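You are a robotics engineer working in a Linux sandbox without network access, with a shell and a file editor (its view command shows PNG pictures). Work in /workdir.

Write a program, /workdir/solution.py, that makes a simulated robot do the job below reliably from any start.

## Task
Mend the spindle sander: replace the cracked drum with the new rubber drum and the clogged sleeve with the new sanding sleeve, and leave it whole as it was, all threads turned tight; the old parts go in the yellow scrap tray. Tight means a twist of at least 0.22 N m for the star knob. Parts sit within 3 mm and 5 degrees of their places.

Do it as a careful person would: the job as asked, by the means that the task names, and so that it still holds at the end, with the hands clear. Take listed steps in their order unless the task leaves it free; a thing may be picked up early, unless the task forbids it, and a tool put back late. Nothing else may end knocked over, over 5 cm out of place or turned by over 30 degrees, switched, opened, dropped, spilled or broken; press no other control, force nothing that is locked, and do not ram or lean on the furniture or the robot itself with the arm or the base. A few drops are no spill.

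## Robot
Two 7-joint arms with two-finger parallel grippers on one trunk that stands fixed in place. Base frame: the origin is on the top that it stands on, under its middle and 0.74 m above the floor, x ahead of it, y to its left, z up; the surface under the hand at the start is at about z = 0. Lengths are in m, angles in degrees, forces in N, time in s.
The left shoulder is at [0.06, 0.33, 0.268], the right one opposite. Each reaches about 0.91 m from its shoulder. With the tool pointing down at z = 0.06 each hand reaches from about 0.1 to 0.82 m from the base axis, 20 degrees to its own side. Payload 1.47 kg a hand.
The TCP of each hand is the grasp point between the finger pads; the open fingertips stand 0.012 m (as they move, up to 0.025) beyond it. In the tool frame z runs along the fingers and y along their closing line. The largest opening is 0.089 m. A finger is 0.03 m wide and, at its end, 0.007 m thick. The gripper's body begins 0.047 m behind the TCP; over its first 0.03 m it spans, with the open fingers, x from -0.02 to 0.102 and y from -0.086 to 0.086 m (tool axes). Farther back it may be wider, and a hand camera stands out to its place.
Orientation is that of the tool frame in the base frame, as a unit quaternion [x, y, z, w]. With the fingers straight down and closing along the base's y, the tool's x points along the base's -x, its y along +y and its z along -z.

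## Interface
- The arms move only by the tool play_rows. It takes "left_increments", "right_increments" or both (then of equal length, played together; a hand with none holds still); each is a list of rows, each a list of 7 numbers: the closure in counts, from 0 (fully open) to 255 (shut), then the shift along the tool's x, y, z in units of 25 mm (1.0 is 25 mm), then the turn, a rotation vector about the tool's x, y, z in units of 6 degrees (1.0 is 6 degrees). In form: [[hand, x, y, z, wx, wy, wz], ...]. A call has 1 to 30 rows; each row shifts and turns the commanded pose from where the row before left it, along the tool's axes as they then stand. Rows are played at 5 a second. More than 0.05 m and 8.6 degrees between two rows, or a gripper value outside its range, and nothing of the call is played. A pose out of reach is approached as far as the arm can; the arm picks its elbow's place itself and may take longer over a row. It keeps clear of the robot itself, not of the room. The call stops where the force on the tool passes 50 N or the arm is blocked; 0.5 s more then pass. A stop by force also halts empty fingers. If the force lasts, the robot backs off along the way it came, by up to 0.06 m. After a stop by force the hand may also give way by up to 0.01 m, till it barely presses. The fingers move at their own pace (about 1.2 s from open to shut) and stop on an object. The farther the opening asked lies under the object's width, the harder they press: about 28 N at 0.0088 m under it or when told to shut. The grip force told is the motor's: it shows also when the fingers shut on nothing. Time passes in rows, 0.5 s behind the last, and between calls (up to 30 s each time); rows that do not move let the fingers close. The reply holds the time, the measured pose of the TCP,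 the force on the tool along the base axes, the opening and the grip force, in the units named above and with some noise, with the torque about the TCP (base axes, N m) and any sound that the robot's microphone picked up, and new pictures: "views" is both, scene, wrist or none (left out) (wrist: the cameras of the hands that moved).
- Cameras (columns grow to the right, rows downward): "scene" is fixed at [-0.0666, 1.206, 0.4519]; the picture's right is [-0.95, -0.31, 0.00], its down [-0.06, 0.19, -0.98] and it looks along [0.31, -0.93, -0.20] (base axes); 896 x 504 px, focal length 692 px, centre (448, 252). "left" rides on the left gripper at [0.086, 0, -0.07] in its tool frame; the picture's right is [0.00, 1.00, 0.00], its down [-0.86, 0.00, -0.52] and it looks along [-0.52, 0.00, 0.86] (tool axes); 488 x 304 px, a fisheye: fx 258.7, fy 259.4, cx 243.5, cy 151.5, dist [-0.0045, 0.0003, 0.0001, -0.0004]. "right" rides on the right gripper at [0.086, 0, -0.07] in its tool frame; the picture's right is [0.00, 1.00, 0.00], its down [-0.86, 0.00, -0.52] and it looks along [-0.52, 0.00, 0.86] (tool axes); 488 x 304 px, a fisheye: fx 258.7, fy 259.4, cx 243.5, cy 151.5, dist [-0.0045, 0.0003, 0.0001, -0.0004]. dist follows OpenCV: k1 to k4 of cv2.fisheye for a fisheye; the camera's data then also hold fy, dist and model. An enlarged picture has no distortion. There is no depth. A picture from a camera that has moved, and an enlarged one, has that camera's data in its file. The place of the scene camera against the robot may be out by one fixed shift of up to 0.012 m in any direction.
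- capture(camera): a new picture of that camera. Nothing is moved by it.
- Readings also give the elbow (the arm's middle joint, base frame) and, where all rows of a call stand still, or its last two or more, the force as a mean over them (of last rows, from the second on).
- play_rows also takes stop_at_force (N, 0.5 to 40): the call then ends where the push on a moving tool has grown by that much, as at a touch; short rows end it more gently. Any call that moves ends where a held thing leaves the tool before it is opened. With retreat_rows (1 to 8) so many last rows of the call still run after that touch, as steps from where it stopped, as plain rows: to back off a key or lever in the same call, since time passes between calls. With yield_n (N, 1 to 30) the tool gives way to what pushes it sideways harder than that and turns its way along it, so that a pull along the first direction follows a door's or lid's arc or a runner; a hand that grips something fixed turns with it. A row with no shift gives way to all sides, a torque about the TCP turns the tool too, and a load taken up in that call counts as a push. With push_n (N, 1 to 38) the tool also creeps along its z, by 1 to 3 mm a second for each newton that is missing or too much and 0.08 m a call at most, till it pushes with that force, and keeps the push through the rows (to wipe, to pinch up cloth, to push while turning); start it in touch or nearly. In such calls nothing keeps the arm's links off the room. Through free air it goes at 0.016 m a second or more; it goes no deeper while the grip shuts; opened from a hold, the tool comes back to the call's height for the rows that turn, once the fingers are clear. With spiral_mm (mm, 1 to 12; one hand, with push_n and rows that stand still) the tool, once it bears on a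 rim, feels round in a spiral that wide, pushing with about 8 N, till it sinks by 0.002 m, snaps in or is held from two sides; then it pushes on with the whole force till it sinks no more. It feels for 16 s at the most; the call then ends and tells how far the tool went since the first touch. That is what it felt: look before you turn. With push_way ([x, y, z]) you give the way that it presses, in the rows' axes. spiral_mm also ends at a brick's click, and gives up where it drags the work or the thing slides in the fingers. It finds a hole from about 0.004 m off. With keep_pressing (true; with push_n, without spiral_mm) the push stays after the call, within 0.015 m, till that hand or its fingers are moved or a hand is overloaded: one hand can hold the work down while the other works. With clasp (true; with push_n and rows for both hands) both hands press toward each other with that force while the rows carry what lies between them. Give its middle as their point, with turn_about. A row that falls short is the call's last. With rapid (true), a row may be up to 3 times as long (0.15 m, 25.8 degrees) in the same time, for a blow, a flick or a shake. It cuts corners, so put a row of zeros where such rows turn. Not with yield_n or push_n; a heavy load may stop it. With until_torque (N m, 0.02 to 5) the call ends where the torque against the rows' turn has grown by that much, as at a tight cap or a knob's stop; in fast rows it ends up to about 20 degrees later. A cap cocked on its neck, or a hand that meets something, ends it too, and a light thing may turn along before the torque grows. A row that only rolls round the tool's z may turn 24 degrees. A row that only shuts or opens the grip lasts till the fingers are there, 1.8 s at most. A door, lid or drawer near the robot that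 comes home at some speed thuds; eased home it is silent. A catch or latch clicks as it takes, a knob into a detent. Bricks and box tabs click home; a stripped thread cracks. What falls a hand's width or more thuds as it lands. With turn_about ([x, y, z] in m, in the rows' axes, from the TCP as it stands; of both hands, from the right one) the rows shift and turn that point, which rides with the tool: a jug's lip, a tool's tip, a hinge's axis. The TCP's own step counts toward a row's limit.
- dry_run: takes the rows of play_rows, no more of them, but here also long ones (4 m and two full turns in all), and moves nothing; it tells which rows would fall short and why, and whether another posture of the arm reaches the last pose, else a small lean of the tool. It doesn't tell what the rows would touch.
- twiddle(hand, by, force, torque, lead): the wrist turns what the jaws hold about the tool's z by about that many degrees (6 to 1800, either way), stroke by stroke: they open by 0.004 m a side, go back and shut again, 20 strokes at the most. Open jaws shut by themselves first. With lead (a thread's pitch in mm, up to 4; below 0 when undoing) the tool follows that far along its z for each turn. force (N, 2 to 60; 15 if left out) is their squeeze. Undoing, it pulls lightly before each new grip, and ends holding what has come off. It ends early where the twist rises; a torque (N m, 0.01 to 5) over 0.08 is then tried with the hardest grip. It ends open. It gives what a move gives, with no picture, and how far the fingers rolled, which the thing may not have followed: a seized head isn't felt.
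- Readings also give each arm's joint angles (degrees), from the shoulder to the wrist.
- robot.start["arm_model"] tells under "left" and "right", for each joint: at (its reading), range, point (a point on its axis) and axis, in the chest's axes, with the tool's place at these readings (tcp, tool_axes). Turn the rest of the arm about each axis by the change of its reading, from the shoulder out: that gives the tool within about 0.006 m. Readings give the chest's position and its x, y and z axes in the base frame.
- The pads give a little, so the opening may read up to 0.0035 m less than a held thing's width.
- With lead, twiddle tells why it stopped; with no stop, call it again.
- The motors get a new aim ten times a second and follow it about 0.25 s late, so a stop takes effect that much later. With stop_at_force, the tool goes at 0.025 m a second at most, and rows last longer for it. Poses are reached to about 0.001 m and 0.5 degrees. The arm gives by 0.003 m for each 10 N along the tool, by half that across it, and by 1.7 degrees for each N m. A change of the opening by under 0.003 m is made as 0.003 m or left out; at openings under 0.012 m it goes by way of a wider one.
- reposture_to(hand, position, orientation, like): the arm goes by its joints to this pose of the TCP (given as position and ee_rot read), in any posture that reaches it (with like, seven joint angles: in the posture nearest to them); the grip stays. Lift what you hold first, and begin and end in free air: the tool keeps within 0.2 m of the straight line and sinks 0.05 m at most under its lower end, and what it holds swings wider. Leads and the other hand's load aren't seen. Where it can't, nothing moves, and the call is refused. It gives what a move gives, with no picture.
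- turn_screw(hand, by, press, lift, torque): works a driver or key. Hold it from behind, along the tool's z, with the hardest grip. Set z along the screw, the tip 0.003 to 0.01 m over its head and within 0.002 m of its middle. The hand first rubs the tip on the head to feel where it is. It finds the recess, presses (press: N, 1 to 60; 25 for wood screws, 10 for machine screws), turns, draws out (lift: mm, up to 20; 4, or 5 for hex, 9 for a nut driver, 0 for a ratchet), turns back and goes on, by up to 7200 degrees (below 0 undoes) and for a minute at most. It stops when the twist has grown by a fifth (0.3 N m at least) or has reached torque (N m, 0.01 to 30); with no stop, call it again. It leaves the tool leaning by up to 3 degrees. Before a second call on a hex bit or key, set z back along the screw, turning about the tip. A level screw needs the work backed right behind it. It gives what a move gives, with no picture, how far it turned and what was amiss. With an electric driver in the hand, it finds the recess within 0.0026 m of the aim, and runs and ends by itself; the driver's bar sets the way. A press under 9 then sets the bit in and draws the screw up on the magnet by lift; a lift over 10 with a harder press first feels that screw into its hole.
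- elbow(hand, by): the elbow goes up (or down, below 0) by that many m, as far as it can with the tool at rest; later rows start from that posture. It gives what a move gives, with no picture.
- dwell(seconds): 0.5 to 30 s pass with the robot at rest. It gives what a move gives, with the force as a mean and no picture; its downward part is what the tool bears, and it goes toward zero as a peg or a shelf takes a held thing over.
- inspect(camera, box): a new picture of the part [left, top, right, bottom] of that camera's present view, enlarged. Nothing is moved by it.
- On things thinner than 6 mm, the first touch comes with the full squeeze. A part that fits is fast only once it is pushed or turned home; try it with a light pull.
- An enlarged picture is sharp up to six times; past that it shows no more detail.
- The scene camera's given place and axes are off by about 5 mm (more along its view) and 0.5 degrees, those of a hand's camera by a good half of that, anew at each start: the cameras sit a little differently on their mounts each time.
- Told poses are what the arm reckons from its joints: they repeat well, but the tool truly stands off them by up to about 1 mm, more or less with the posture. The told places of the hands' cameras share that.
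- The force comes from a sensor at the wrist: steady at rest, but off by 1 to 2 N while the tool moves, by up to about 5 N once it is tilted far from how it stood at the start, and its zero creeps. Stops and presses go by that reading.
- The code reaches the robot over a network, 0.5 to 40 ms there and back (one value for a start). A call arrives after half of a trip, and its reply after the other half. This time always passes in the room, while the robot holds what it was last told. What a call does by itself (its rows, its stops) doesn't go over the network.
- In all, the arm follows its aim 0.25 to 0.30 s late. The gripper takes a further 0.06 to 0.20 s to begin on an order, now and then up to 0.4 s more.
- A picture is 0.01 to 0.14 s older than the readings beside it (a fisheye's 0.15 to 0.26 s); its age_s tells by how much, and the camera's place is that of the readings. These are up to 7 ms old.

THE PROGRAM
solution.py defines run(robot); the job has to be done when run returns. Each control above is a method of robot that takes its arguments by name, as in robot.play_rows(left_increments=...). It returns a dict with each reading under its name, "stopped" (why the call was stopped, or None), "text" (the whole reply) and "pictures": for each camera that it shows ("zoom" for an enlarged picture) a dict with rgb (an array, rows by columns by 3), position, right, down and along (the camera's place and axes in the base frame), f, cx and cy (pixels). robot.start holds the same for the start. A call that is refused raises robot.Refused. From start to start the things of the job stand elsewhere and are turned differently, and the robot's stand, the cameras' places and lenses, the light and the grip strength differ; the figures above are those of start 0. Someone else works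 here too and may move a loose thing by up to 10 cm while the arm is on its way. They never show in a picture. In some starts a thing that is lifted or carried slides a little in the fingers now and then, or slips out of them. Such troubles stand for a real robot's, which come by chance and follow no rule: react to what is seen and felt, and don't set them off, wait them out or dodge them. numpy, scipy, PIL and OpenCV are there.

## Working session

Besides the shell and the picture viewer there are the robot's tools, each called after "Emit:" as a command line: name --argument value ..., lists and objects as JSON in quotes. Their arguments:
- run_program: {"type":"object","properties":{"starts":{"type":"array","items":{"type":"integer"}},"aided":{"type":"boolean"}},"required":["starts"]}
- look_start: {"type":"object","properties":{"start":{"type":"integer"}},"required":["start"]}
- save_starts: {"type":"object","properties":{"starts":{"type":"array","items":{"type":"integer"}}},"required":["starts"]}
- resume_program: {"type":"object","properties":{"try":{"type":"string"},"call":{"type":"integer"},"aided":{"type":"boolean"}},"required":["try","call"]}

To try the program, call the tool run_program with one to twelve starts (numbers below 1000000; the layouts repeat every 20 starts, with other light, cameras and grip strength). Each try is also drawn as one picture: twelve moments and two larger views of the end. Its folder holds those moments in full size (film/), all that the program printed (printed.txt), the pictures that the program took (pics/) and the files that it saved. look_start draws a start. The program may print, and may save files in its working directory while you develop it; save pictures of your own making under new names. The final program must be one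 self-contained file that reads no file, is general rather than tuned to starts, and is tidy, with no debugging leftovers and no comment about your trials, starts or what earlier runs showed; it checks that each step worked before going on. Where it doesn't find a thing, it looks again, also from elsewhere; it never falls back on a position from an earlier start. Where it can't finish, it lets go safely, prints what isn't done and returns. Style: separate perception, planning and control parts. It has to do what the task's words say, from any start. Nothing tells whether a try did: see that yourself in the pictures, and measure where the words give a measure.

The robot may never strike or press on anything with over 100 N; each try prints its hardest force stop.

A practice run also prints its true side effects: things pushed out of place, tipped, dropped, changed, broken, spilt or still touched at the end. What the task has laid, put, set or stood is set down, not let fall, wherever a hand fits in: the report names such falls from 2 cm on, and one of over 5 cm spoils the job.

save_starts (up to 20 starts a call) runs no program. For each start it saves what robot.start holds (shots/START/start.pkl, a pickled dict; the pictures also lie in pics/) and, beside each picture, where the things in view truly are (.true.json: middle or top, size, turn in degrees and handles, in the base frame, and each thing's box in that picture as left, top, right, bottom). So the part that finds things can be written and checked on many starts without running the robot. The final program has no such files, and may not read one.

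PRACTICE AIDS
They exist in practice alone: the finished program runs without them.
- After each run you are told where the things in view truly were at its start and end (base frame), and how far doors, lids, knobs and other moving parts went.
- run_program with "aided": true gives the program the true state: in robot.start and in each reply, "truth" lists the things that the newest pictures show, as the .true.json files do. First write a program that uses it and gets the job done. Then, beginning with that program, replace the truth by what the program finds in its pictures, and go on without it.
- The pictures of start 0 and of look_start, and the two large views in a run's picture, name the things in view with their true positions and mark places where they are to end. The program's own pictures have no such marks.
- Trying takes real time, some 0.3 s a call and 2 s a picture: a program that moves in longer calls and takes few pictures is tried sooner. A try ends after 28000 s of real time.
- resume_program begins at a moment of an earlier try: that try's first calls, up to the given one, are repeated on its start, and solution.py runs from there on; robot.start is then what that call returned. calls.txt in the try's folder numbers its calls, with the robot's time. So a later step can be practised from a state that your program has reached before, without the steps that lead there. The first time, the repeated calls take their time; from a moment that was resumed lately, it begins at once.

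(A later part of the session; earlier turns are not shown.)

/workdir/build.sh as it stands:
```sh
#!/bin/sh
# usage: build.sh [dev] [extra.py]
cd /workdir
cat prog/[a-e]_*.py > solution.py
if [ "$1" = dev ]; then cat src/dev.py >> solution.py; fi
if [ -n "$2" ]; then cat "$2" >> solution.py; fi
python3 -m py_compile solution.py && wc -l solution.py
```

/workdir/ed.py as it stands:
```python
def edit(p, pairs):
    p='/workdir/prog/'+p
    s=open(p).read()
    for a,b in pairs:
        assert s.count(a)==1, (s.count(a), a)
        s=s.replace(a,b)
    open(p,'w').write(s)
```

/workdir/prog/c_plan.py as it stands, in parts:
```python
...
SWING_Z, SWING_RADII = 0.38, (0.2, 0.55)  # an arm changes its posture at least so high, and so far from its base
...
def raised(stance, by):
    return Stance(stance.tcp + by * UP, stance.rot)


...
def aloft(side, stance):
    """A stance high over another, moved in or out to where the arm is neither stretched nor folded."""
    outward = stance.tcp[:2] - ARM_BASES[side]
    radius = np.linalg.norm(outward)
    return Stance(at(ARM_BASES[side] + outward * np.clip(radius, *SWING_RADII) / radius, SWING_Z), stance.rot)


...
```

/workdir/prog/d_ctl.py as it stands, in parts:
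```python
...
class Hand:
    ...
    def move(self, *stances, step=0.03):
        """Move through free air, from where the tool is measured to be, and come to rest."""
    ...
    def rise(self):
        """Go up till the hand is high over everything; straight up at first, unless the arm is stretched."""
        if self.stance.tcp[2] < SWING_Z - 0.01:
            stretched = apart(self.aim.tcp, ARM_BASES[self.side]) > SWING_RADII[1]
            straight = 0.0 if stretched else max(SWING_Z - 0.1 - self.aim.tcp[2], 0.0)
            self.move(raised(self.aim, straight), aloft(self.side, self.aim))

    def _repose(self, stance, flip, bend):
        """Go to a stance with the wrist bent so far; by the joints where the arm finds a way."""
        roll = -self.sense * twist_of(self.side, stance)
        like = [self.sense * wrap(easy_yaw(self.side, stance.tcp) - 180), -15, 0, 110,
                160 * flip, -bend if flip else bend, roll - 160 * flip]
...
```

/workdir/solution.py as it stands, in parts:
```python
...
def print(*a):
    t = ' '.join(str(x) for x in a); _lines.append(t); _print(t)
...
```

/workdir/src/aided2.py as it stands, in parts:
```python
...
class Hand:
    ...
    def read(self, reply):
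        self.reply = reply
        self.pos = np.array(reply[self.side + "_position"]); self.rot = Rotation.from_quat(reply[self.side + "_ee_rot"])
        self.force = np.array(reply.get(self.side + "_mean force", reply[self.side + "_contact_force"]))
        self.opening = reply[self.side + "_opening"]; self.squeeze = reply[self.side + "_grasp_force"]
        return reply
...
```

```bash
cd /workdir && grep -v "^      E\|inspect\|capture\|^        T" runs/044_start149/log.txt | awk '/Trying|Backing/{for(i=n-5;i<n;i++)print a[i%50]; print; print "--"; next}{a[n%50]=$0;n++}' | cut -c1-330; echo =========; grep -v "^      E\|inspect\|capture\|^        T" runs/044_start138/log.txt | grep -v " dry " | awk '/Trying/{for(i=n-4;i<n;i++)print a[i%50]; print; print "--"; next}{a[n%50]=$0;n++}' | cut -c1-330; grep " dry " runs/044_start138/log.txt | sed 's/.*short.: //; s/short by.*//' | sed 's/^[^(]*(//' | sort | uniq -c | sort -rn | head
```

```text
  #121 l play_ro {'stop_at_force': 4} t170 p[0.3257, 0.0503, 0.1614] yaw134 F[-0.1, -0.3, 0.3] M[0.04, -0.02, -0.01] o0.0423 g16 J[175, -43, -102, 106, 137, -73, -139]  
  #122 l play_ro {'stop_at_force': 3} t172 p[0.3259, 0.0505, 0.1557] yaw134 F[0.0, -0.2, 0.8] M[0.05, 0.0, 0.0] o0.0423 g16 J[175, -44, -103, 106, 136, -72, -139] stopped in row 6 (left hand): the force on the tool changed by as much as was asked; the commanded pose now li 
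  #123 l play_ro  t173 p[0.3259, 0.0505, 0.1557] yaw134 F[-0.1, -0.4, 0.5] M[0.05, -0.02, 0.0] o0.0609 g0 J[175, -44, -103, 106, 136, -72, -139]  
  #124 l play_ro  t175 p[0.3263, 0.0507, 0.2161] yaw134 F[-0.2, -0.3, 0.2] M[0.04, -0.03, 0.0] o0.0609 g0 J[173, -41, -98, 100, 140, -80, -142]  
  #126 l play_ro  t177 p[0.3249, 0.0515, 0.3185] yaw134 F[-0.2, -0.5, 0.1] M[0.07, -0.04, 0.0] o0.0609 g0 J[175, -39, -92, 86, 143, -94, -145]  {'left hand out of reach, approached as far as the arm can': 'row 5 (row 5: joint 1, 6 at its end (1 is at the shoulder); short by 0.011 m and 0.0 degrees)'}
Trying again: the left hand was stopped on its way (left hand out of reach, approached as far as the arm can)
--
  #142 dry {'left hand would fall short': 'row 7, 8 (row 7: joint 1 at its end (1 is at the shoulder); short by 0.029 m and 0.0 degrees; another posture of the a
  #143 dry {'left hand would fall short': 'row 7 (row 7: joint 1 at its end (1 is at the shoulder); short by 0.004 m and 0.0 degrees; another posture of the arm 
  #144 dry {'left hand would fall short': 'row 4, 5, 6, 7, 8 (row 4: joint 1, 5, 7 at its end (1 is at the shoulder); short by 0.035 m and 1.0 degrees; another p
  #146 l play_ro  t212 p[0.0835, 0.1313, 0.3774] yaw97 F[0.0, -0.4, 0.1] M[0.06, -0.01, 0.0] o0.0600 g0 J[112, -17, -20, 111, 175, -94, -170]  
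  #147 l play_ro  t212 p[0.0835, 0.1313, 0.3774] yaw97 F[0.0, -0.4, 0.4] M[0.05, -0.01, 0.0] o0.0600 g0 J[112, -17, -20, 111, 175, -94, -170]  {'left hand out of reach, approached as far as the arm can': 'row 1 (row 1: joint 5, 6 at its end (1 is at the shoulder); short by 0.004 m and 0.0 degrees)'}
Trying again: the left hand was stopped on its way (left hand out of reach, approached as far as the arm can)
--
  #162 dry {'left hand would fall short': 'row 7, 8 (row 7: joint 1 at its end (1 is at the shoulder); short by 0.028 m and 0.0 degrees; another posture of the a
  #163 dry {'left hand would fall short': 'row 4, 5, 6, 7, 8 (row 4: joint 1 at its end (1 is at the shoulder); short by 0.034 m and 1.0 degrees; another posture
  #164 dry {'left hand would fall short': 'row 7 (row 7: joint 1 at its end (1 is at the shoulder); short by 0.003 m and 0.0 degrees; another posture of the arm 
  #166 l play_ro  t245 p[0.0839, 0.1308, 0.3785] yaw97 F[-0.1, -0.2, 0.6] M[0.02, -0.01, 0.0] o0.0600 g0 J[110, -17, -19, 111, 175, -94, -171]  
  #167 l play_ro  t246 p[0.0839, 0.1308, 0.3785] yaw97 F[0.2, -0.1, 0.3] M[0.0, 0.03, 0.01] o0.0600 g0 J[110, -17, -19, 111, 175, -94, -171]  {'left hand out of reach, approached as far as the arm can': 'row 1 (row 1: joint 5, 6 at its end (1 is at the shoulder); short by 0.003 m and 0.0 degrees)'}
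Trying again: the left hand was stopped on its way (left hand out of reach, approached as far as the arm can)
--
  #232 l play_ro {'stop_at_force': 4} t337 p[0.3068, 0.1677, 0.1643] yaw116 F[0.2, -0.4, -0.3] M[0.05, 0.01, 0.0] o0.0352 g18 J[142, -38, -83, 128, 138, -69, -161]  
  #233 l play_ro {'stop_at_force': 3} t339 p[0.3074, 0.1682, 0.158] yaw116 F[0.3, 0.0, 0.5] M[0.03, 0.02, 0.02] o0.0352 g18 J[142, -38, -84, 129, 137, -68, -160] stopped in row 5 (left hand): the force on the tool changed by as much as was asked; the commanded pose now li 
  #234 l play_ro  t340 p[0.307, 0.1672, 0.1578] yaw116 F[0.1, -0.1, 0.5] M[0.0, 0.0, 0.01] o0.0536 g0 J[143, -38, -84, 129, 137, -68, -160]  
  #235 l play_ro  t342 p[0.3074, 0.1684, 0.2186] yaw116 F[0.1, -0.3, 0.4] M[0.03, 0.01, 0.01] o0.0536 g0 J[138, -39, -75, 123, 141, -77, -163]  
  #237 l play_ro  t344 p[0.3069, 0.1688, 0.363] yaw117 F[0.1, -0.3, 0.3] M[0.03, 0.01, 0.0] o0.0536 g0 J[134, -28, -69, 101, 153, -94, -175]  {'left hand out of reach, approached as far as the arm can': 'row 7 (row 7: joint 6, 7 at its end (1 is at the shoulder); short by 0.017 m and 0.0 degrees)'}
Trying again: the left hand was stopped on its way (left hand out of reach, approached as far as the arm can)
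--
=========
  #73 l play_ro  t108 p[0.261, 0.0921, 0.0987] yaw-94 F[0.2, 0.4, 0.1] M[-0.06, 0.03, 0.0] o0.0660 g0 J[165, -27, -101, 131, 143, -49, -4]  
  #74 l play_ro {'stop_at_force': 4} t111 p[0.2603, 0.093, 0.0568] yaw-94 F[0.1, 0.6, 0.2] M[-0.09, 0.02, 0.0] o0.0660 g0 J[172, -32, -107, 134, 134, -45, 3]  
  #75 l play_ro  t112 p[0.2602, 0.093, 0.0568] yaw-94 F[0.0, 0.7, 0.2] M[-0.08, 0.0, 0.0] o0.0429 g12 J[172, -32, -107, 134, 134, -45, 3]  
  #76 l play_ro {'stop_at_force': 15} t113 p[0.2609, 0.0926, 0.0668] yaw-94 F[0.0, 0.4, 0.2] M[-0.05, 0.0, 0.0] o0.0429 g13 J[170, -32, -105, 133, 135, -46, 2]  
Trying again: there is no spot for the new sanding sleeve
--
  #611 l play_ro  t234 p[0.2606, 0.0926, 0.0976] yaw-95 F[0.1, -0.1, 0.1] M[0.01, 0.02, 0.0] o0.0660 g0 J[166, -27, -101, 131, 142, -49, -4]  
  #612 l play_ro {'stop_at_force': 4} t237 p[0.2611, 0.0927, 0.0564] yaw-95 F[0.4, 0.5, 0.4] M[-0.07, 0.07, -0.01] o0.0660 g0 J[172, -32, -107, 134, 133, -45, 3]  
  #613 l play_ro  t239 p[0.2611, 0.0927, 0.0565] yaw-95 F[0.3, 0.5, 0.3] M[-0.06, 0.07, 0.0] o0.0429 g12 J[172, -32, -107, 134, 133, -45, 3]  
  #614 l play_ro {'stop_at_force': 15} t240 p[0.261, 0.0926, 0.0668] yaw-95 F[0.1, 0.3, -0.1] M[-0.05, 0.03, 0.0] o0.0429 g12 J[170, -32, -105, 134, 135, -46, 2]  
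Trying again: there is no spot for the new sanding sleeve
--
  #1160 l play_ro {'stop_at_force': 3} t375 p[0.2467, 0.0173, 0.1687] yaw151 F[0.2, -0.2, 0.7] M[0.01, 0.02, 0.0] o0.0432 g14 J[-59, -44, 90, 116, -132, -71, 162] stopped in row 5 (left hand): the force on the tool changed by as much as was asked; the commanded pose now li 
  #1161 l play_ro  t376 p[0.2467, 0.0173, 0.1687] yaw151 F[0.0, -0.1, 0.4] M[0.01, 0.02, 0.0] o0.0616 g0 J[-59, -44, 90, 116, -132, -71, 162]  
  #1162 l play_ro  t378 p[0.2466, 0.0173, 0.2288] yaw151 F[-0.1, 0.1, 0.8] M[-0.01, 0.0, -0.01] o0.0616 g0 J[-57, -43, 84, 110, -135, -79, 165]  
  #1164 l play_ro  t380 p[0.2481, 0.0189, 0.3619] yaw150 F[0.3, 0.4, 0.1] M[-0.05, 0.07, -0.01] o0.0616 g0 J[-61, -33, 83, 88, -146, -94, 175]  {'left hand out of reach, approached as far as the arm can': 'row 6 (row 6: joint 6, 7 at its end (1 is at the shoulder); short by 0.019 m and 0.0 degrees)'}
Trying again: the left hand was stopped on its way (left hand out of reach, approached as far as the arm can)
--
  #1207 l play_ro  t446 p[0.1236, 0.14, 0.38] yaw109 F[-0.1, -0.4, 0.1] M[0.06, 0.0, -0.01] o0.0603 g0 J[57, -35, 9, 121, 3, 113, -6]  
  #1208 l play_ro  t450 p[0.1056, 0.194, 0.1366] yaw109 F[0.0, -0.6, 0.3] M[0.07, 0.01, -0.01] o0.0603 g0 J[58, -47, 12, 167, 7, 79, -8]  
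  #1210 l play_ro {'stop_at_force': 6} t452 p[0.1078, 0.1938, 0.0992] yaw109 F[-0.4, -0.1, 0.3] M[0.0, -0.05, -0.02] o0.0603 g0 J[58, -41, 14, 171, 8, 69, -8]  
  #1211 l play_ro  t453 p[0.1067, 0.1936, 0.0993] yaw108 F[-0.1, -0.2, 0.2] M[0.02, 0.0, -0.01] o0.0603 g0 J[58, -41, 14, 171, 8, 69, -8]  
Trying again: the new rubber drum is not where it was expected
--
    533 row 3: joint 1 at its end (1 is at the shoulder); 
    269 row 4: joint 1 at its end (1 is at the shoulder); 
     61 row 5: joint 1 at its end (1 is at the shoulder); 
     28 row 6: joint 1, 6, 7 at its end (1 is at the shoulder); 
     25 row 5: joint 1, 7 at its end (1 is at the shoulder); 
     21 row 6: joint 1, 7 at its end (1 is at the shoulder); 
     15 row 6: joint 1 at its end (1 is at the shoulder); 
      8 row 7: joint 1 at its end (1 is at the shoulder); 
      1 row 4: joint 6 at its end (1 is at the shoulder); 
      1 row 3: joint 6 at its end (1 is at the shoulder); 
```

```bash
cd /workdir && python3 - <<'E'
from ed import edit
edit('d_ctl.py', [('''            self.move(raised(self.aim, straight), aloft(self.side, self.aim))
''','''            try:
                self.move(raised(self.aim, straight), aloft(self.side, self.aim))
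            except OutOfReach:
                if self.stance.tcp[2] < SWING_Z - 0.07:
                    raise
''')])
E
grep -n "#120[0-9]\|#121[0-9]\|E new rubber\|T new rubber" runs/044_start138/log.txt | tail -32 | cut -c1-200; python3 troubles.py 044; python3 troubles.py 041 | grep -v inject | head -20; python3 -m exp.ex4 044_start138 1209 1212
```

```text
1275:  #1217 l play_ro  t461 p[0.1075, 0.1938, 0.2197] yaw109 F[-0.2, -0.2, 0.2] M[0.03, -0.01, 0.0] o0.0884 g0 J[59, -77, 7, 166, 7, 91, -9]  
1276:  #1218 capture  {'camera': 'left'}
1277:  #1219 inspect  {'camera': 'left', 'box': [245, 38, 329, 122]}
1278:      E new rubber drum [0.069 0.162 0.03 ] tilt 0 m0.93 b0.73 c1.00 err 0 pick_out/spot/search/attempt
1280:      E new rubber drum [0.069 0.162 0.03 ] tilt 0 m0.93 b0.73 c1.00 err 0 pick_out/spot/search/attempt
1282:      E new rubber drum [0.078 0.152 0.03 ] tilt 0 m0.46 b0.20 c0.94 err 13 pick_out/spot/search/attempt
1284:      E new rubber drum [0.07  0.159 0.019] tilt 90 m0.48 b0.22 c0.88 err 11 pick_out/spot/search/attempt
1286:      E new rubber drum [0.06  0.178 0.019] tilt 90 m0.40 b0.19 c0.65 err 21 pick_out/spot/search/attempt
1288:      E new rubber drum [0.058 0.156 0.019] tilt 90 m0.34 b0.13 c0.73 err 16 pick_out/spot/search/attempt
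1293:      E new rubber drum [0.069 0.162 0.03 ] tilt 0 m0.94 b0.74 c1.00 err 0 pick_out/spot/look_closer/search
1295:      E new rubber drum [0.069 0.162 0.03 ] tilt 0 m0.94 b0.75 c1.00 err 0 pick_out/spot/look_closer/search
1297:      E new rubber drum [0.069 0.164 0.019] tilt 90 m0.48 b0.21 c0.83 err 11 pick_out/spot/look_closer/search
1299:      E new rubber drum [0.078 0.182 0.019] tilt 90 m0.40 b0.19 c0.71 err 24 pick_out/spot/look_closer/search
1301:      E new rubber drum [0.058 0.18  0.019] tilt 90 m0.40 b0.19 c0.74 err 23 pick_out/spot/look_closer/search
1306:      E new rubber drum [0.069 0.163 0.03 ] tilt 0 m0.91 b0.69 c1.00 err 0 pick_out/spot/look_closer/search
1308:      E new rubber drum [0.073 0.167 0.019] tilt 90 m0.40 b0.17 c0.89 err 12 pick_out/spot/look_closer/search
1310:      E new rubber drum [0.072 0.162 0.019] tilt 90 m0.41 b0.17 c0.85 err 11 pick_out/spot/look_closer/search
1312:      E new rubber drum [0.072 0.161 0.019] tilt 90 m0.40 b0.20 c0.86 err 11 pick_out/spot/look_closer/search
1318:      E new rubber drum [0.069 0.162 0.03 ] tilt 0 m0.93 b0.72 c1.00 err 0 pick_out/spot/look_closer/search
1320:      E new rubber drum [0.069 0.162 0.03 ] tilt 0 m0.93 b0.72 c1.00 err 0 pick_out/spot/look_closer/search
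1322:      E new rubber drum [0.067 0.161 0.019] tilt 90 m0.46 b0.21 c0.83 err 11 pick_out/spot/look_closer/search
1324:      E new rubber drum [0.067 0.161 0.019] tilt 90 m0.42 b0.20 c0.83 err 11 pick_out/spot/look_closer/search
1326:      E new rubber drum [0.069 0.162 0.019] tilt 90 m0.38 b0.15 c0.84 err 11 pick_out/spot/look_closer/search
1336:      E new rubber drum [0.069 0.162 0.03 ] tilt 0 m0.97 b0.76 c1.00 err 0 confirm/reach_round/take/attempt
1340:      E new rubber drum [0.068 0.162 0.03 ] tilt 0 m0.95 b0.73 c1.00 err 0 confirm/reach_round/take/attempt
1345:        T new rubber drum [0.069, 0.162, 0.04] yaw -145.0 tilt 0  in tool [ 7.2 -0.3 25.4]
1347:        T new rubber drum [0.306, -0.129, 0.154] yaw -119.0 tilt 0  in tool [ 7.  -0.  26.1]
1350:        T new rubber drum [0.307, -0.128, 0.155] yaw -119.0 tilt 1  in tool [ 6.4 -0.2 25.7]
1352:        T new rubber drum [0.307, -0.128, 0.135] yaw -119.0 tilt 1  in tool [ 6.7 -0.1 26.2]
1354:        T new rubber drum [0.308, -0.128, 0.13] yaw -119.0 tilt 1  in tool [ 7.2 -0.7 26. ]
1356:        T new rubber drum [0.308, -0.128, 0.13] yaw -119.0 tilt 0  in tool [ 7.2 -0.7 25.9]
1359:      E new rubber drum [ 0.308 -0.128  0.13 ] tilt 0 m0.96 b0.78 c1.00 err 0 confirm/let_go/set_down/attempt
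044_start138 #1210 moved new rubber drum [0.107, 0.194, 0.03] -> [0.069, 0.162, 0.03] tilt 0
044_start143 
044_start144 
044_start149 
041_start140 #286 heard thud; #287 moved new rubber drum [0.281, 0.174, 0.034] -> [0.28, 0.182, 0.03] tilt 180; #391 slide new sanding sleeve [-0.4 -0.3  1. ] tilt 0->5; #392 heard thud; #446 slide new sanding sleeve [-0.7  0.8 -0.6] tilt 90->84; #520 moved new sanding sleeve [0.429, 0.077, 0.021] -> [0.424, 0.076, 0.021] tilt 90; #583 slide new sanding sleeve [-0.4  0.3  0.1] tilt 90->15; #688 slide clamp washer [-1.4  0.3  6.8] tilt 0->0
041_start141 #189 slide star knob [-2.7  1.  -0.8] tilt 1->1; #322 slide clamp washer [0.6 0.1 0.4] tilt 0->11; #323 heard thud; #386 slide clamp washer [-0.6  0.2  1.5] tilt 180->95; #387 slide clamp washer [ 0.8  0.3 -0.9] tilt 95->65; #496 slide star knob [ 0.  -1.3  0.5] tilt 0->8; #497 heard thud; #562 SLIP; #563 moved star knob [0.023, -0.087, 0.021] -> [0.02, -0.084, 0.02] tilt 90; #631 slide star knob [-1.6  0.4  0. ] tilt 90->67; #632 slide star knob [ 0.7  1.6 -0.6] tilt 67->7
041_start143 #162 heard thud; #350 slide clamp washer [ 0.5 -0.4 -0.1] tilt 0->11; #351 heard thud; #406 slide clamp washer [ 0.3  0.3 -0.5] tilt 180->82; #410 slide clamp washer [ 0.4  0.1 -0.3] tilt 82->75; #412 slide clamp washer [-0.5 -0.2 -0.3] tilt 75->71
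041_start144 #165 moved star knob [0.489, 0.248, 0.021] -> [0.485, 0.294, 0.013] tilt 180; #270 heard thud; #442 slide star knob [-0.   0.3 -0.2] tilt 180->65
041_start146 #233 moved new rubber drum [0.159, 0.204, 0.03] -> [0.11, 0.221, 0.03] tilt 0; #278 slide new rubber drum [-0.6  0.3 -0.3] tilt 0->5; #279 heard thud; #327 slide new rubber drum [ 0.4 -0.2  0.2] tilt 90->0; #475 slide star knob [ 0.3 -0.   0.1] tilt 0->5; #476 heard thud
041_start147 #290 heard thud; #291 moved new rubber drum [0.3, 0.171, 0.033] -> [0.306, 0.168, 0.03] tilt 180; #404 SLIP; #404 moved clamp washer [0.265, 0.069, 0.006] -> [0.263, 0.059, 0.01] tilt 160; #552 SLIP; #552 moved clamp washer [0.263, 0.059, 0.01] -> [0.261, 0.054, 0.008] tilt 170; #690 moved clamp washer [0.258, 0.055, 0.006] -> [0.257, 0.049, 0.01] tilt 160; #691 moved clamp washer [0.257, 0.049, 0.01] -> [0.258, 0.051, 0.006] tilt 180; #984 SLIP; #1272 slide clamp washer [-5.   0.8  2.5] tilt 180->176; #1274 slide clamp washer [ 1.1 -1.7 -0.7] tilt 176->103; #1275 slide clamp washer [-0.6 -0.3  0.3] tilt 103->88; #1277 slide clamp washer [0.6 0.7 0.2] tilt 88->93; #1329 slide clamp washer [-0.7  1.2 -0.9] tilt 180->72; #1330 slide clamp washer [ 0.4 -0.   0.6] tilt 72->65
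041_start148 #270 slide new sanding sleeve [ 0.9 -0.6  0.3] tilt 0->5; #271 heard thud; #616 SLIP; #617 moved new sanding sleeve [0.249, 0.102, 0.022] -> [0.249, 0.098, 0.021] tilt 90; #652 SLIP; #657 slide new sanding sleeve [-0.7  0.7  0.4] tilt 90->142; #659 slide new sanding sleeve [0.2 0.  0.5] tilt 142->101; #662 slide new sanding sleeve [ 0.  -0.6 -0.6] tilt 102->142; #664 slide new sanding sleeve [ 0.6  1.1 -0.7] tilt 142->102; #667 slide new sanding sleeve [-0.3 -0.7  0.1] tilt 102->142; #669 slide new sanding sleeve [-0.1  0.7  0.6] tilt 142->101; #672 slide new sanding sleeve [ 0.8 -1.3  0.1] tilt 102->142; #674 slide new sanding sleeve [-0.2  1.   0.4] tilt 142->102; #727 slide new sanding sleeve [ 0.7 -0.1  0.6] tilt 90->0; #826 SLIP
041_start149 #190 slide star knob [-1.  -1.8  0.2] tilt 1->10; #191 heard thud; #245 heard thud; #415 slide star knob [0.3 0.1 0.3] tilt 180->124; #416 slide star knob [-0.6 -0.4  0.4] tilt 124->101; #498 slide star knob [-1.2  0.2 -1.1] tilt 90->22
```

```bash
cd /workdir && ./build.sh && awk 'length>120{print FNR": "length}' solution.py; python3 -m pyflakes solution.py 2>&1 | head; python3 - <<'E'
import re,ast
src=open('/workdir/solution.py').read()
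t=ast.parse(src)
names=[n.name for n in ast.walk(t) if isinstance(n,(ast.FunctionDef,ast.ClassDef))]
for n in t.body:
    if isinstance(n,ast.Assign):
        names+=[x.id for tg in n.targets for x in ast.walk(tg) if isinstance(x,ast.Name)]
print('unused:',[n for n in set(names) if len(re.findall(r'\b%s\b'%n,src))<2])
print(re.findall(r'(?i).*\b(?:truth|debug|trial|todo|open\(|pickle|start \d).*',src))
E
ls runs | sed 's/.*start//' | sort -n | uniq | tr '\n' ' '
```

```text
1889 solution.py
python3.13: No module named pyflakes
unused: []
['    """The best trial of an evolving population that starts as standard normal numbers.', '    score(trials, spread) rates the trials; spread tells how far the good ones still lie apart.', '    trials, spread = random.standard_normal((300 * size, size)), 1.0', '        scores = np.where(np.abs(trials).max(1) < 3.5, score(trials, spread), -1.0)', '        elite = trials[order]', '        trials = np.vstack([elite, parents + steps])', '    def poses(trials):', '        frames = Rotation.from_rotvec(trials[:, len(shifts):] @ turns).as_matrix() @ pose.frame', '        return pose.centre + trials[:, :len(shifts)] @ shifts, frames', '    def score(trials, spread):', '        return match(view, part, *poses(trials), blur, strength)', '    def score(trials, _):', '        angle = np.radians(guess.yaw + turn * trials[:, 2:])', '        centres, total = guess.centre + off * trials[:, :2], 0.0']
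0 1 2 3 4 5 6 7 8 9 10 13 14 21 22 23 25 29 30 32 34 37 38 46 47 50 54 61 62 63 64 65 66 68 69 70 71 72 73 74 75 76 77 80 81 82 83 84 85 86 87 88 89 90 91 92 93 94 100 101 102 103 104 105 106 107 108 109 110 111 112 113 114 115 116 117 118 119 120 121 122 123 124 125 126 127 128 129 130 131 132 133 134 135 136 137 138 140 141 142 143 144 145 146 147 148 149 
```

```bash
cd /workdir && sed -i 's/\btrials\b/samples/g; s/The best trial of/The best sample of/' prog/b_see.py && ./build.sh && awk 'length>120{print FNR": "length}' solution.py; grep -n -i "trial" solution.py; cp solution.py exp/final_a.py
```

```text
1889 solution.py
```

Emit:
run_program --starts '[200,201,202,203,204,205,206,207,208,209]'

```text
start 200: the program ran to its end; ended at 655 s after 419 calls; force stops 0; side effects: none; picture: runs/045_start200/film.png
truly, at the start (base frame, m): new rubber drum middle [0.224, 0.23, 0.03], turned -46.0 degrees; new sanding sleeve middle [0.341, 0.321, 0.03], turned -59.0 degrees; clamp washer middle [0.265, 0.03, 0.17], turned -90.0 degrees; star knob middle [0.265, 0.03, 0.189], turned -90.0 degrees; clogged sleeve middle [0.265, 0.03, 0.134], turned -90.0 degrees; yellow scrap tray top [0.27, -0.225, 0.004], turned -90.0 degrees; leaflet middle [0.53, -0.147, 0.133], turned -103.0 degrees; spindle sander middle [0.27, 0.03, 0.093], turned -90.0 degrees
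truly, at the end (base frame, m): new rubber drum middle [0.265, 0.03, 0.134], turned -128.0 degrees; new sanding sleeve middle [0.265, 0.029, 0.134], turned -113.0 degrees; clamp washer middle [0.265, 0.03, 0.17], turned -86.0 degrees; star knob middle [0.265, 0.03, 0.189], turned 100.0 degrees; cracked drum middle [0.283, -0.269, 0.034], turned -136.0 degrees; clogged sleeve middle [0.293, -0.19, 0.034], turned -119.0 degrees; yellow scrap tray top [0.27, -0.225, 0.004], turned -90.0 degrees; yellow scrap tray middle [0.27, -0.225, 0.018], turned -90.0 degrees; leaflet middle [0.53, -0.147, 0.133], turned -103.0 degrees; spindle sander middle [0.27, 0.03, 0.093], turned -90.0 degrees
Done: find the sander, the tray and the new parts
Done: take off the star knob
Done: take off the clamp washer
Done: put the clogged sleeve in the tray
Done: put the cracked drum in the tray
Done: fit the new rubber drum
Done: fit the new sanding sleeve
Done: refit the clamp washer
Done: screw the star knob on tight
Done: see that both old parts are in the tray

start 201: the program ran to its end; ended at 983 s after 674 calls; force stops 0; side effects: none; picture: runs/045_start201/film.png
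truly, at the start (base frame, m): new rubber drum middle [0.197, 0.162, 0.03], turned 147.0 degrees; new sanding sleeve middle [0.341, 0.257, 0.03], turned -122.0 degrees; clamp washer middle [0.265, -0.07, 0.17], turned -90.0 degrees; star knob middle [0.265, -0.07, 0.189], turned -90.0 degrees; clogged sleeve middle [0.265, -0.07, 0.134], turned -90.0 degrees; yellow scrap tray top [0.27, -0.325, 0.004], turned -90.0 degrees; spindle sander middle [0.27, -0.07, 0.093], turned -90.0 degrees; leaflet middle [0.596, -0.217, 0.133], turned -91.0 degrees; yellow scrap tray middle [0.27, -0.325, 0.018], turned -90.0 degrees
truly, at the end (base frame, m): new rubber drum middle [0.265, -0.07, 0.134], turned 120.0 degrees; new sanding sleeve middle [0.265, -0.069, 0.134], turned 69.0 degrees; clamp washer middle [0.265, -0.07, 0.17], turned -166.0 degrees; star knob middle [0.265, -0.07, 0.189], turned 89.0 degrees; cracked drum middle [0.303, -0.373, 0.034], turned -151.0 degrees; clogged sleeve middle [0.29, -0.293, 0.034], turned -132.0 degrees; yellow scrap tray top [0.27, -0.325, 0.004], turned -90.0 degrees; yellow scrap tray middle [0.27, -0.325, 0.018], turned -90.0 degrees; spindle sander middle [0.27, -0.07, 0.093], turned -90.0 degrees; leaflet middle [0.596, -0.217, 0.133], turned -91.0 degrees
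Done: find the sander, the tray and the new parts
Done: take off the star knob
Done: take off the clamp washer
Done: put the clogged sleeve in the tray
Done: put the cracked drum in the tray
Done: fit the new rubber drum
Trying again: the new sanding sleeve is not where it was expected
Trying again: the left hand was stopped on its way (stopped in row 11 (left hand): the held thing left the tool; the commanded pose is now the measured one)
Backing out: the new sanding sleeve has left the fingers
Trying again: the left hand was stopped on its way (stopped in row 14 (left hand): the held thing left the tool; the commanded pose is now the measured one)
Backing out: the new sanding sleeve has left the fingers
Done: fit the new sanding sleeve
Trying again: the clamp washer has left the fingers
Trying again: the right hand was stopped on its way (stopped in row 5 (right hand): the held thing left the tool; the commanded pose is now the measured one)
Backing out: the clamp washer has left the fingers
Done: refit the clamp washer
Done: screw the star knob on tight
Done: see that both old parts are in the tray

start 202: the program ran to its end; ended at 636 s after 417 calls; force stops 0; side effects: none; picture: runs/045_start202/film.png
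truly, at the start (base frame, m): new rubber drum middle [0.42, 0.014, 0.03], turned 163.0 degrees; new sanding sleeve middle [0.184, 0.211, 0.03], turned -57.0 degrees; clamp washer middle [0.265, -0.07, 0.17], turned -90.0 degrees; star knob middle [0.265, -0.07, 0.189], turned -90.0 degrees; clogged sleeve middle [0.265, -0.07, 0.134], turned -90.0 degrees; yellow scrap tray top [0.27, -0.325, 0.004], turned -90.0 degrees; spindle sander middle [0.27, -0.07, 0.093], turned -90.0 degrees
truly, at the end (base frame, m): new rubber drum middle [0.265, -0.07, 0.134], turned 128.0 degrees; new sanding sleeve middle [0.265, -0.07, 0.134], turned -76.0 degrees; clamp washer middle [0.265, -0.071, 0.17], turned -92.0 degrees; star knob middle [0.265, -0.07, 0.189], turned 88.0 degrees; cracked drum middle [0.304, -0.376, 0.034], turned -152.0 degrees; clogged sleeve middle [0.291, -0.296, 0.034], turned -133.0 degrees; yellow scrap tray top [0.27, -0.325, 0.004], turned -90.0 degrees; yellow scrap tray middle [0.27, -0.325, 0.018], turned -90.0 degrees; leaflet middle [0.53, -0.366, 0.133], turned -88.0 degrees; spindle sander middle [0.27, -0.07, 0.093], turned -90.0 degrees
Done: find the sander, the tray and the new parts
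Done: take off the star knob
Done: take off the clamp washer
Done: put the clogged sleeve in the tray
Done: put the cracked drum in the tray
Done: fit the new rubber drum
Done: fit the new sanding sleeve
Done: refit the clamp washer
Done: screw the star knob on tight
Done: see that both old parts are in the tray

start 203: the program ran to its end; ended at 715 s after 448 calls; force stops 0; side effects: none; picture: runs/045_start203/film.png
truly, at the start (base frame, m): new rubber drum middle [0.374, 0.276, 0.03], turned 75.0 degrees; new sanding sleeve middle [0.191, 0.287, 0.03], turned -52.0 degrees; clamp washer middle [0.215, 0.08, 0.17], turned -90.0 degrees; star knob middle [0.215, 0.08, 0.189], turned -90.0 degrees; clogged sleeve middle [0.215, 0.08, 0.134], turned -90.0 degrees; yellow scrap tray top [0.22, -0.175, 0.004], turned -90.0 degrees; oil can middle [0.58, 0.521, 0.093], turned -70.0 degrees; spindle sander middle [0.22, 0.08, 0.093], turned -90.0 degrees
truly, at the end (base frame, m): new rubber drum middle [0.215, 0.08, 0.134], turned 25.0 degrees; new sanding sleeve middle [0.215, 0.08, 0.134], turned -103.0 degrees; clamp washer middle [0.215, 0.08, 0.17], turned -90.0 degrees; star knob middle [0.215, 0.08, 0.189], turned 110.0 degrees; cracked drum middle [0.257, -0.224, 0.034], turned -136.0 degrees; clogged sleeve middle [0.244, -0.144, 0.034], turned -151.0 degrees; yellow scrap tray top [0.22, -0.175, 0.004], turned -90.0 degrees; yellow scrap tray middle [0.22, -0.175, 0.018], turned -90.0 degrees; leaflet middle [0.461, -0.233, 0.133], turned -99.0 degrees; spindle sander middle [0.22, 0.08, 0.093], turned -90.0 degrees
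Done: find the sander, the tray and the new parts
Done: take off the star knob
Done: take off the clamp washer
Done: put the clogged sleeve in the tray
Trying again: the cracked drum has left the fingers
Done: put the cracked drum in the tray
Done: fit the new rubber drum
Done: fit the new sanding sleeve
Done: refit the clamp washer
Done: screw the star knob on tight
Done: see that both old parts are in the tray

start 204: the program ran to its end; ended at 607 s after 383 calls; force stops 0; side effects: none; picture: runs/045_start204/film.png
truly, at the start (base frame, m): new rubber drum middle [0.447, 0.276, 0.03], turned 65.0 degrees; new sanding sleeve middle [0.32, 0.392, 0.03], turned 124.0 degrees; clamp washer middle [0.265, 0.13, 0.17], turned -90.0 degrees; star knob middle [0.265, 0.13, 0.189], turned -90.0 degrees; clogged sleeve middle [0.265, 0.13, 0.134], turned -90.0 degrees; yellow scrap tray top [0.27, -0.125, 0.004], turned -90.0 degrees; spindle sander middle [0.27, 0.13, 0.093], turned -90.0 degrees
truly, at the end (base frame, m): new rubber drum middle [0.266, 0.13, 0.134], turned 30.0 degrees; new sanding sleeve middle [0.266, 0.13, 0.134], turned 66.0 degrees; clamp washer middle [0.265, 0.13, 0.17], turned -90.0 degrees; star knob middle [0.265, 0.13, 0.189], turned -139.0 degrees; cracked drum middle [0.234, -0.107, 0.034], turned -104.0 degrees; clogged sleeve middle [0.289, -0.155, 0.034], turned -118.0 degrees; yellow scrap tray top [0.27, -0.125, 0.004], turned -90.0 degrees; yellow scrap tray middle [0.27, -0.125, 0.018], turned -90.0 degrees; spindle sander middle [0.27, 0.13, 0.093], turned -90.0 degrees; leaflet middle [0.604, -0.04, 0.133], turned -92.0 degrees
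Done: find the sander, the tray and the new parts
Done: take off the star knob
Done: take off the clamp washer
Done: put the clogged sleeve in the tray
Done: put the cracked drum in the tray
Done: fit the new rubber drum
Done: fit the new sanding sleeve
Done: refit the clamp washer
Done: screw the star knob on tight
Done: see that both old parts are in the tray

start 205: the program ran to its end; ended at 696 s after 442 calls; force stops 0; side effects: none; picture: runs/045_start205/film.png
truly, at the start (base frame, m): new rubber drum middle [0.292, 0.209, 0.03], turned -128.0 degrees; new sanding sleeve middle [0.182, 0.276, 0.03], turned 88.0 degrees; clamp washer middle [0.265, 0.03, 0.17], turned -90.0 degrees; star knob middle [0.265, 0.03, 0.189], turned -90.0 degrees; clogged sleeve middle [0.265, 0.03, 0.134], turned -90.0 degrees; yellow scrap tray top [0.27, -0.225, 0.004], turned -90.0 degrees; leaflet middle [0.545, -0.123, 0.133], turned -101.0 degrees; spindle sander middle [0.27, 0.03, 0.093], turned -90.0 degrees; yellow scrap tray middle [0.27, -0.225, 0.018], turned -90.0 degrees
truly, at the end (base frame, m): new rubber drum middle [0.265, 0.03, 0.134], turned 111.0 degrees; new sanding sleeve middle [0.265, 0.03, 0.134], turned 26.0 degrees; clamp washer middle [0.265, 0.03, 0.17], turned -73.0 degrees; star knob middle [0.265, 0.03, 0.189], turned 99.0 degrees; cracked drum middle [0.305, -0.269, 0.034], turned -141.0 degrees; clogged sleeve middle [0.291, -0.189, 0.034], turned -125.0 degrees; yellow scrap tray top [0.27, -0.225, 0.004], turned -90.0 degrees; yellow scrap tray middle [0.27, -0.225, 0.018], turned -90.0 degrees; spindle sander middle [0.27, 0.03, 0.093], turned -90.0 degrees; leaflet middle [0.545, -0.123, 0.133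], turned -101.0 degrees
Done: find the sander, the tray and the new parts
Done: take off the star knob
Trying again: the clamp washer has left the fingers
Done: take off the clamp washer
Done: put the clogged sleeve in the tray
Done: put the cracked drum in the tray
Done: fit the new rubber drum
Done: fit the new sanding sleeve
Done: refit the clamp washer
Done: screw the star knob on tight
Done: see that both old parts are in the tray

start 206: the program ran to its end; ended at 695 s after 469 calls; force stops 0; side effects: none; picture: runs/045_start206/film.png
truly, at the start (base frame, m): new rubber drum middle [0.159, 0.204, 0.03], turned -138.0 degrees; new sanding sleeve middle [0.257, 0.128, 0.03], turned 165.0 degrees; clamp washer middle [0.265, -0.07, 0.17], turned -90.0 degrees; star knob middle [0.265, -0.07, 0.189], turned -90.0 degrees; clogged sleeve middle [0.265, -0.07, 0.134], turned -90.0 degrees; yellow scrap tray top [0.27, -0.325, 0.004], turned -90.0 degrees; leaflet middle [0.575, -0.244, 0.133], turned -85.0 degrees; spindle sander middle [0.27, -0.07, 0.093], turned -90.0 degrees; yellow scrap tray middle [0.27, -0.325, 0.018], turned -90.0 degrees
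truly, at the end (base frame, m): new rubber drum middle [0.265, -0.07, 0.134], turned -148.0 degrees; new sanding sleeve middle [0.264, -0.07, 0.134], turned 62.0 degrees; clamp washer middle [0.265, -0.07, 0.17], turned 161.0 degrees; star knob middle [0.265, -0.07, 0.189], turned 88.0 degrees; cracked drum middle [0.294, -0.376, 0.034], turned -149.0 degrees; clogged sleeve middle [0.303, -0.296, 0.034], turned -129.0 degrees; yellow scrap tray top [0.27, -0.325, 0.004], turned -90.0 degrees; yellow scrap tray middle [0.27, -0.325, 0.018], turned -90.0 degrees; spindle sander middle [0.27, -0.07, 0.093], turned -90.0 degrees; leaflet middle [0.575, -0.244, 0.133], turned -85.0 degrees
Done: find the sander, the tray and the new parts
Done: take off the star knob
Trying again: the right hand was stopped on its way (stopped in row 7 (right hand): the held thing left the tool; the commanded pose is now the measured one)
Backing out: the clamp washer has left the fingers
Done: take off the clamp washer
Done: put the clogged sleeve in the tray
Done: put the cracked drum in the tray
Done: fit the new rubber drum
Done: fit the new sanding sleeve
Done: refit the clamp washer
Done: screw the star knob on tight
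Done: see that both old parts are in the tray

start 207: the program ran to its end; ended at 656 s after 414 calls; force stops 0; side effects: none; picture: runs/045_start207/film.png
truly, at the start (base frame, m): new rubber drum middle [0.257, 0.127, 0.03], turned -147.0 degrees; new sanding sleeve middle [0.328, 0.238, 0.03], turned -1.0 degrees; clamp washer middle [0.265, -0.07, 0.17], turned -90.0 degrees; star knob middle [0.265, -0.07, 0.189], turned -90.0 degrees; clogged sleeve middle [0.265, -0.07, 0.134], turned -90.0 degrees; yellow scrap tray top [0.27, -0.325, 0.004], turned -90.0 degrees; leaflet middle [0.531, -0.176, 0.133], turned -98.0 degrees; spindle sander middle [0.27, -0.07, 0.093], turned -90.0 degrees; yellow scrap tray middle [0.27, -0.325, 0.018], turned -90.0 degrees
truly, at the end (base frame, m): new rubber drum middle [0.265, -0.07, 0.134], turned 105.0 degrees; new sanding sleeve middle [0.266, -0.07, 0.134], turned -45.0 degrees; clamp washer middle [0.265, -0.07, 0.17], turned -91.0 degrees; star knob middle [0.265, -0.07, 0.189], turned 90.0 degrees; cracked drum middle [0.306, -0.375, 0.034], turned -152.0 degrees; clogged sleeve middle [0.293, -0.295, 0.034], turned -133.0 degrees; yellow scrap tray top [0.27, -0.325, 0.004], turned -90.0 degrees; yellow scrap tray middle [0.27, -0.325, 0.018], turned -90.0 degrees; spindle sander middle [0.27, -0.07, 0.093], turned -90.0 degrees; leaflet middle [0.531, -0.176, 0.133], turned -98.0 degrees
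Done: find the sander, the tray and the new parts
Done: take off the star knob
Done: take off the clamp washer
Done: put the clogged sleeve in the tray
Done: put the cracked drum in the tray
Done: fit the new rubber drum
Done: fit the new sanding sleeve
Done: refit the clamp washer
Trying again: the star knob has not caught its thread
Done: screw the star knob on tight
Done: see that both old parts are in the tray

start 208: the program ran to its end; ended at 607 s after 378 calls; force stops 0; side effects: none; picture: runs/045_start208/film.png
truly, at the start (base frame, m): new rubber drum middle [0.236, 0.158, 0.03], turned -131.0 degrees; new sanding sleeve middle [0.21, 0.236, 0.03], turned -150.0 degrees; clamp washer middle [0.265, -0.07, 0.17], turned -90.0 degrees; star knob middle [0.265, -0.07, 0.189], turned -90.0 degrees; clogged sleeve middle [0.265, -0.07, 0.134], turned -90.0 degrees; yellow scrap tray top [0.27, -0.325, 0.004], turned -90.0 degrees; leaflet middle [0.504, -0.242, 0.133], turned -85.0 degrees; spindle sander middle [0.27, -0.07, 0.093], turned -90.0 degrees
truly, at the end (base frame, m): new rubber drum middle [0.265, -0.07, 0.134], turned -149.0 degrees; new sanding sleeve middle [0.265, -0.071, 0.134], turned -177.0 degrees; clamp washer middle [0.265, -0.07, 0.17], turned -92.0 degrees; star knob middle [0.265, -0.07, 0.189], turned 88.0 degrees; cracked drum middle [0.308, -0.378, 0.034], turned -153.0 degrees; clogged sleeve middle [0.295, -0.298, 0.034], turned -130.0 degrees; yellow scrap tray top [0.27, -0.325, 0.004], turned -90.0 degrees; yellow scrap tray middle [0.27, -0.325, 0.018], turned -90.0 degrees; leaflet middle [0.504, -0.242, 0.133], turned -85.0 degrees; spindle sander middle [0.27, -0.07, 0.093],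 turned -90.0 degrees
Done: find the sander, the tray and the new parts
Done: take off the star knob
Done: take off the clamp washer
Done: put the clogged sleeve in the tray
Done: put the cracked drum in the tray
Done: fit the new rubber drum
Done: fit the new sanding sleeve
Done: refit the clamp washer
Done: screw the star knob on tight
Done: see that both old parts are in the tray

start 209: the program ran to its end; ended at 736 s after 458 calls; force stops 0; side effects: none; picture: runs/045_start209/film.png
truly, at the start (base frame, m): new rubber drum middle [0.082, 0.139, 0.03], turned 166.0 degrees; new sanding sleeve middle [0.262, 0.287, 0.03], turned 128.0 degrees; clamp washer middle [0.265, 0.08, 0.17], turned -90.0 degrees; star knob middle [0.265, 0.08, 0.189], turned -90.0 degrees; clogged sleeve middle [0.265, 0.08, 0.134], turned -90.0 degrees; yellow scrap tray top [0.27, -0.175, 0.004], turned -90.0 degrees; spindle sander middle [0.27, 0.08, 0.093], turned -90.0 degrees
truly, at the end (base frame, m): new rubber drum middle [0.265, 0.08, 0.134], turned -159.0 degrees; new sanding sleeve middle [0.265, 0.079, 0.134], turned 88.0 degrees; clamp washer middle [0.265, 0.081, 0.17], turned -90.0 degrees; star knob middle [0.265, 0.08, 0.189], turned 102.0 degrees; cracked drum middle [0.236, -0.156, 0.034], turned -114.0 degrees; clogged sleeve middle [0.291, -0.204, 0.034], turned -128.0 degrees; yellow scrap tray top [0.27, -0.175, 0.004], turned -90.0 degrees; yellow scrap tray middle [0.27, -0.175, 0.018], turned -90.0 degrees; leaflet middle [0.522, -0.083, 0.133], turned -99.0 degrees; spindle sander middle [0.27, 0.08, 0.093], turned -90.0 degrees
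Done: find the sander, the tray and the new parts
Done: take off the star knob
Done: take off the clamp washer
Done: put the clogged sleeve in the tray
Trying again: the cracked drum has left the fingers
Done: put the cracked drum in the tray
Done: fit the new rubber drum
Done: fit the new sanding sleeve
Done: refit the clamp washer
Done: screw the star knob on tight
Done: see that both old parts are in the tray
```

View /workdir/runs/045_start201/film.png

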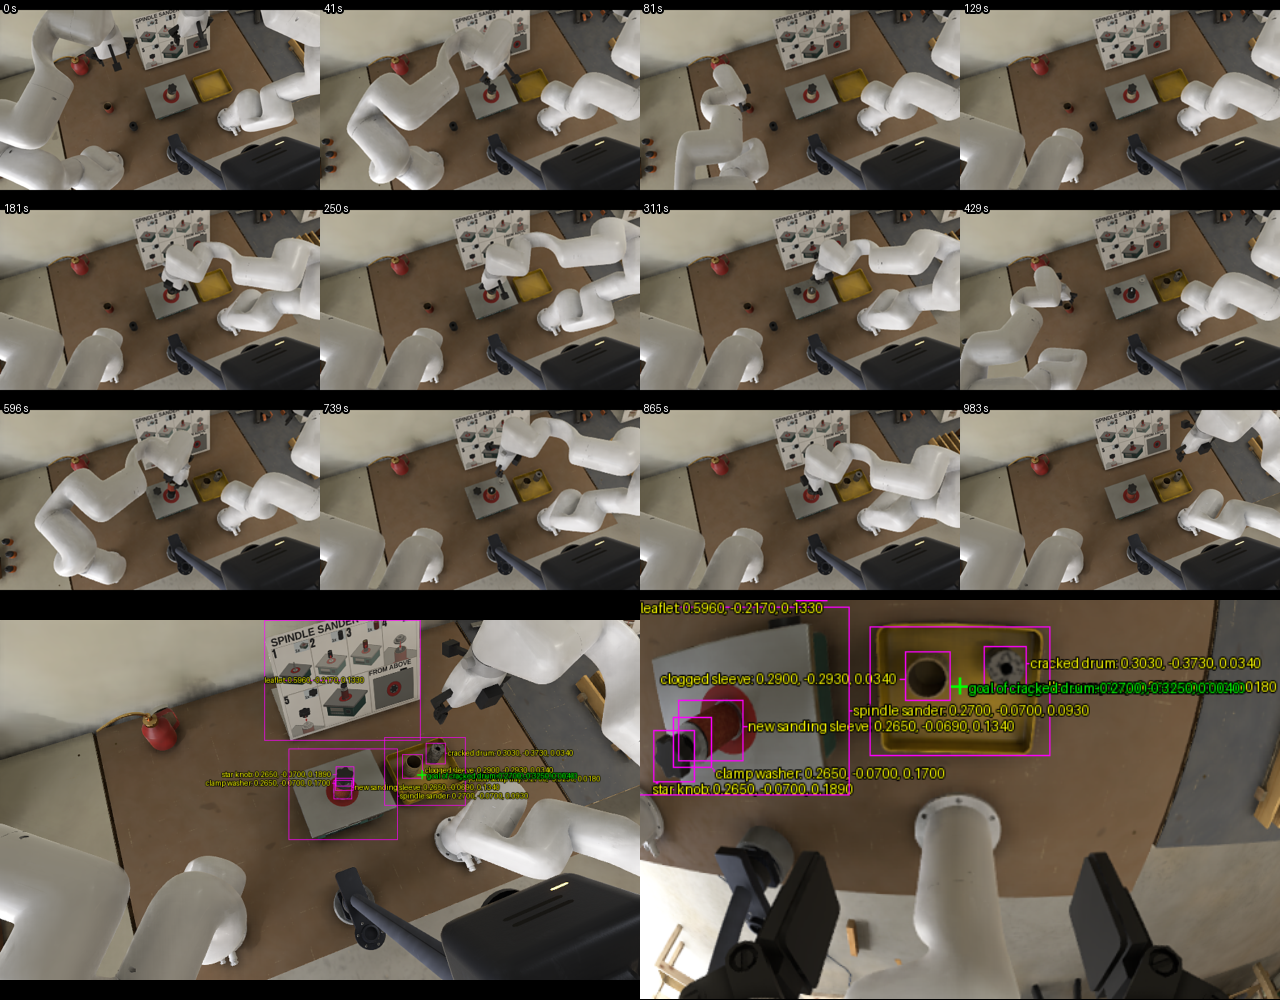

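```bash
cd /workdir && ls runs/045_start203 runs/045_start203/film; ls runs/045_start203/pics | wc -l; sed -n 1,5p runs/045_start203/calls.txt; cat runs/045_start203/printed.txt
```

```text
runs/045_start203:
calls.txt
film
film.png
pics
printed.txt
solution.py

runs/045_start203/film:
00_0s.png
01_32s.png
02_71s.png
03_94s.png
04_127s.png
05_163s.png
06_230s.png
07_286s.png
08_361s.png
09_453s.png
10_627s.png
11_715s.png
212
1 3.7 s reposture_to
2 4.8 s play_rows
3 8.8 s reposture_to
4 10.0 s play_rows
5 10.7 s play_rows
Done: find the sander, the tray and the new parts
Done: take off the star knob
Done: take off the clamp washer
Done: put the clogged sleeve in the tray
Trying again: the cracked drum has left the fingers
Done: put the cracked drum in the tray
Done: fit the new rubber drum
Done: fit the new sanding sleeve
Done: refit the clamp washer
Done: screw the star knob on tight
Done: see that both old parts are in the tray
```

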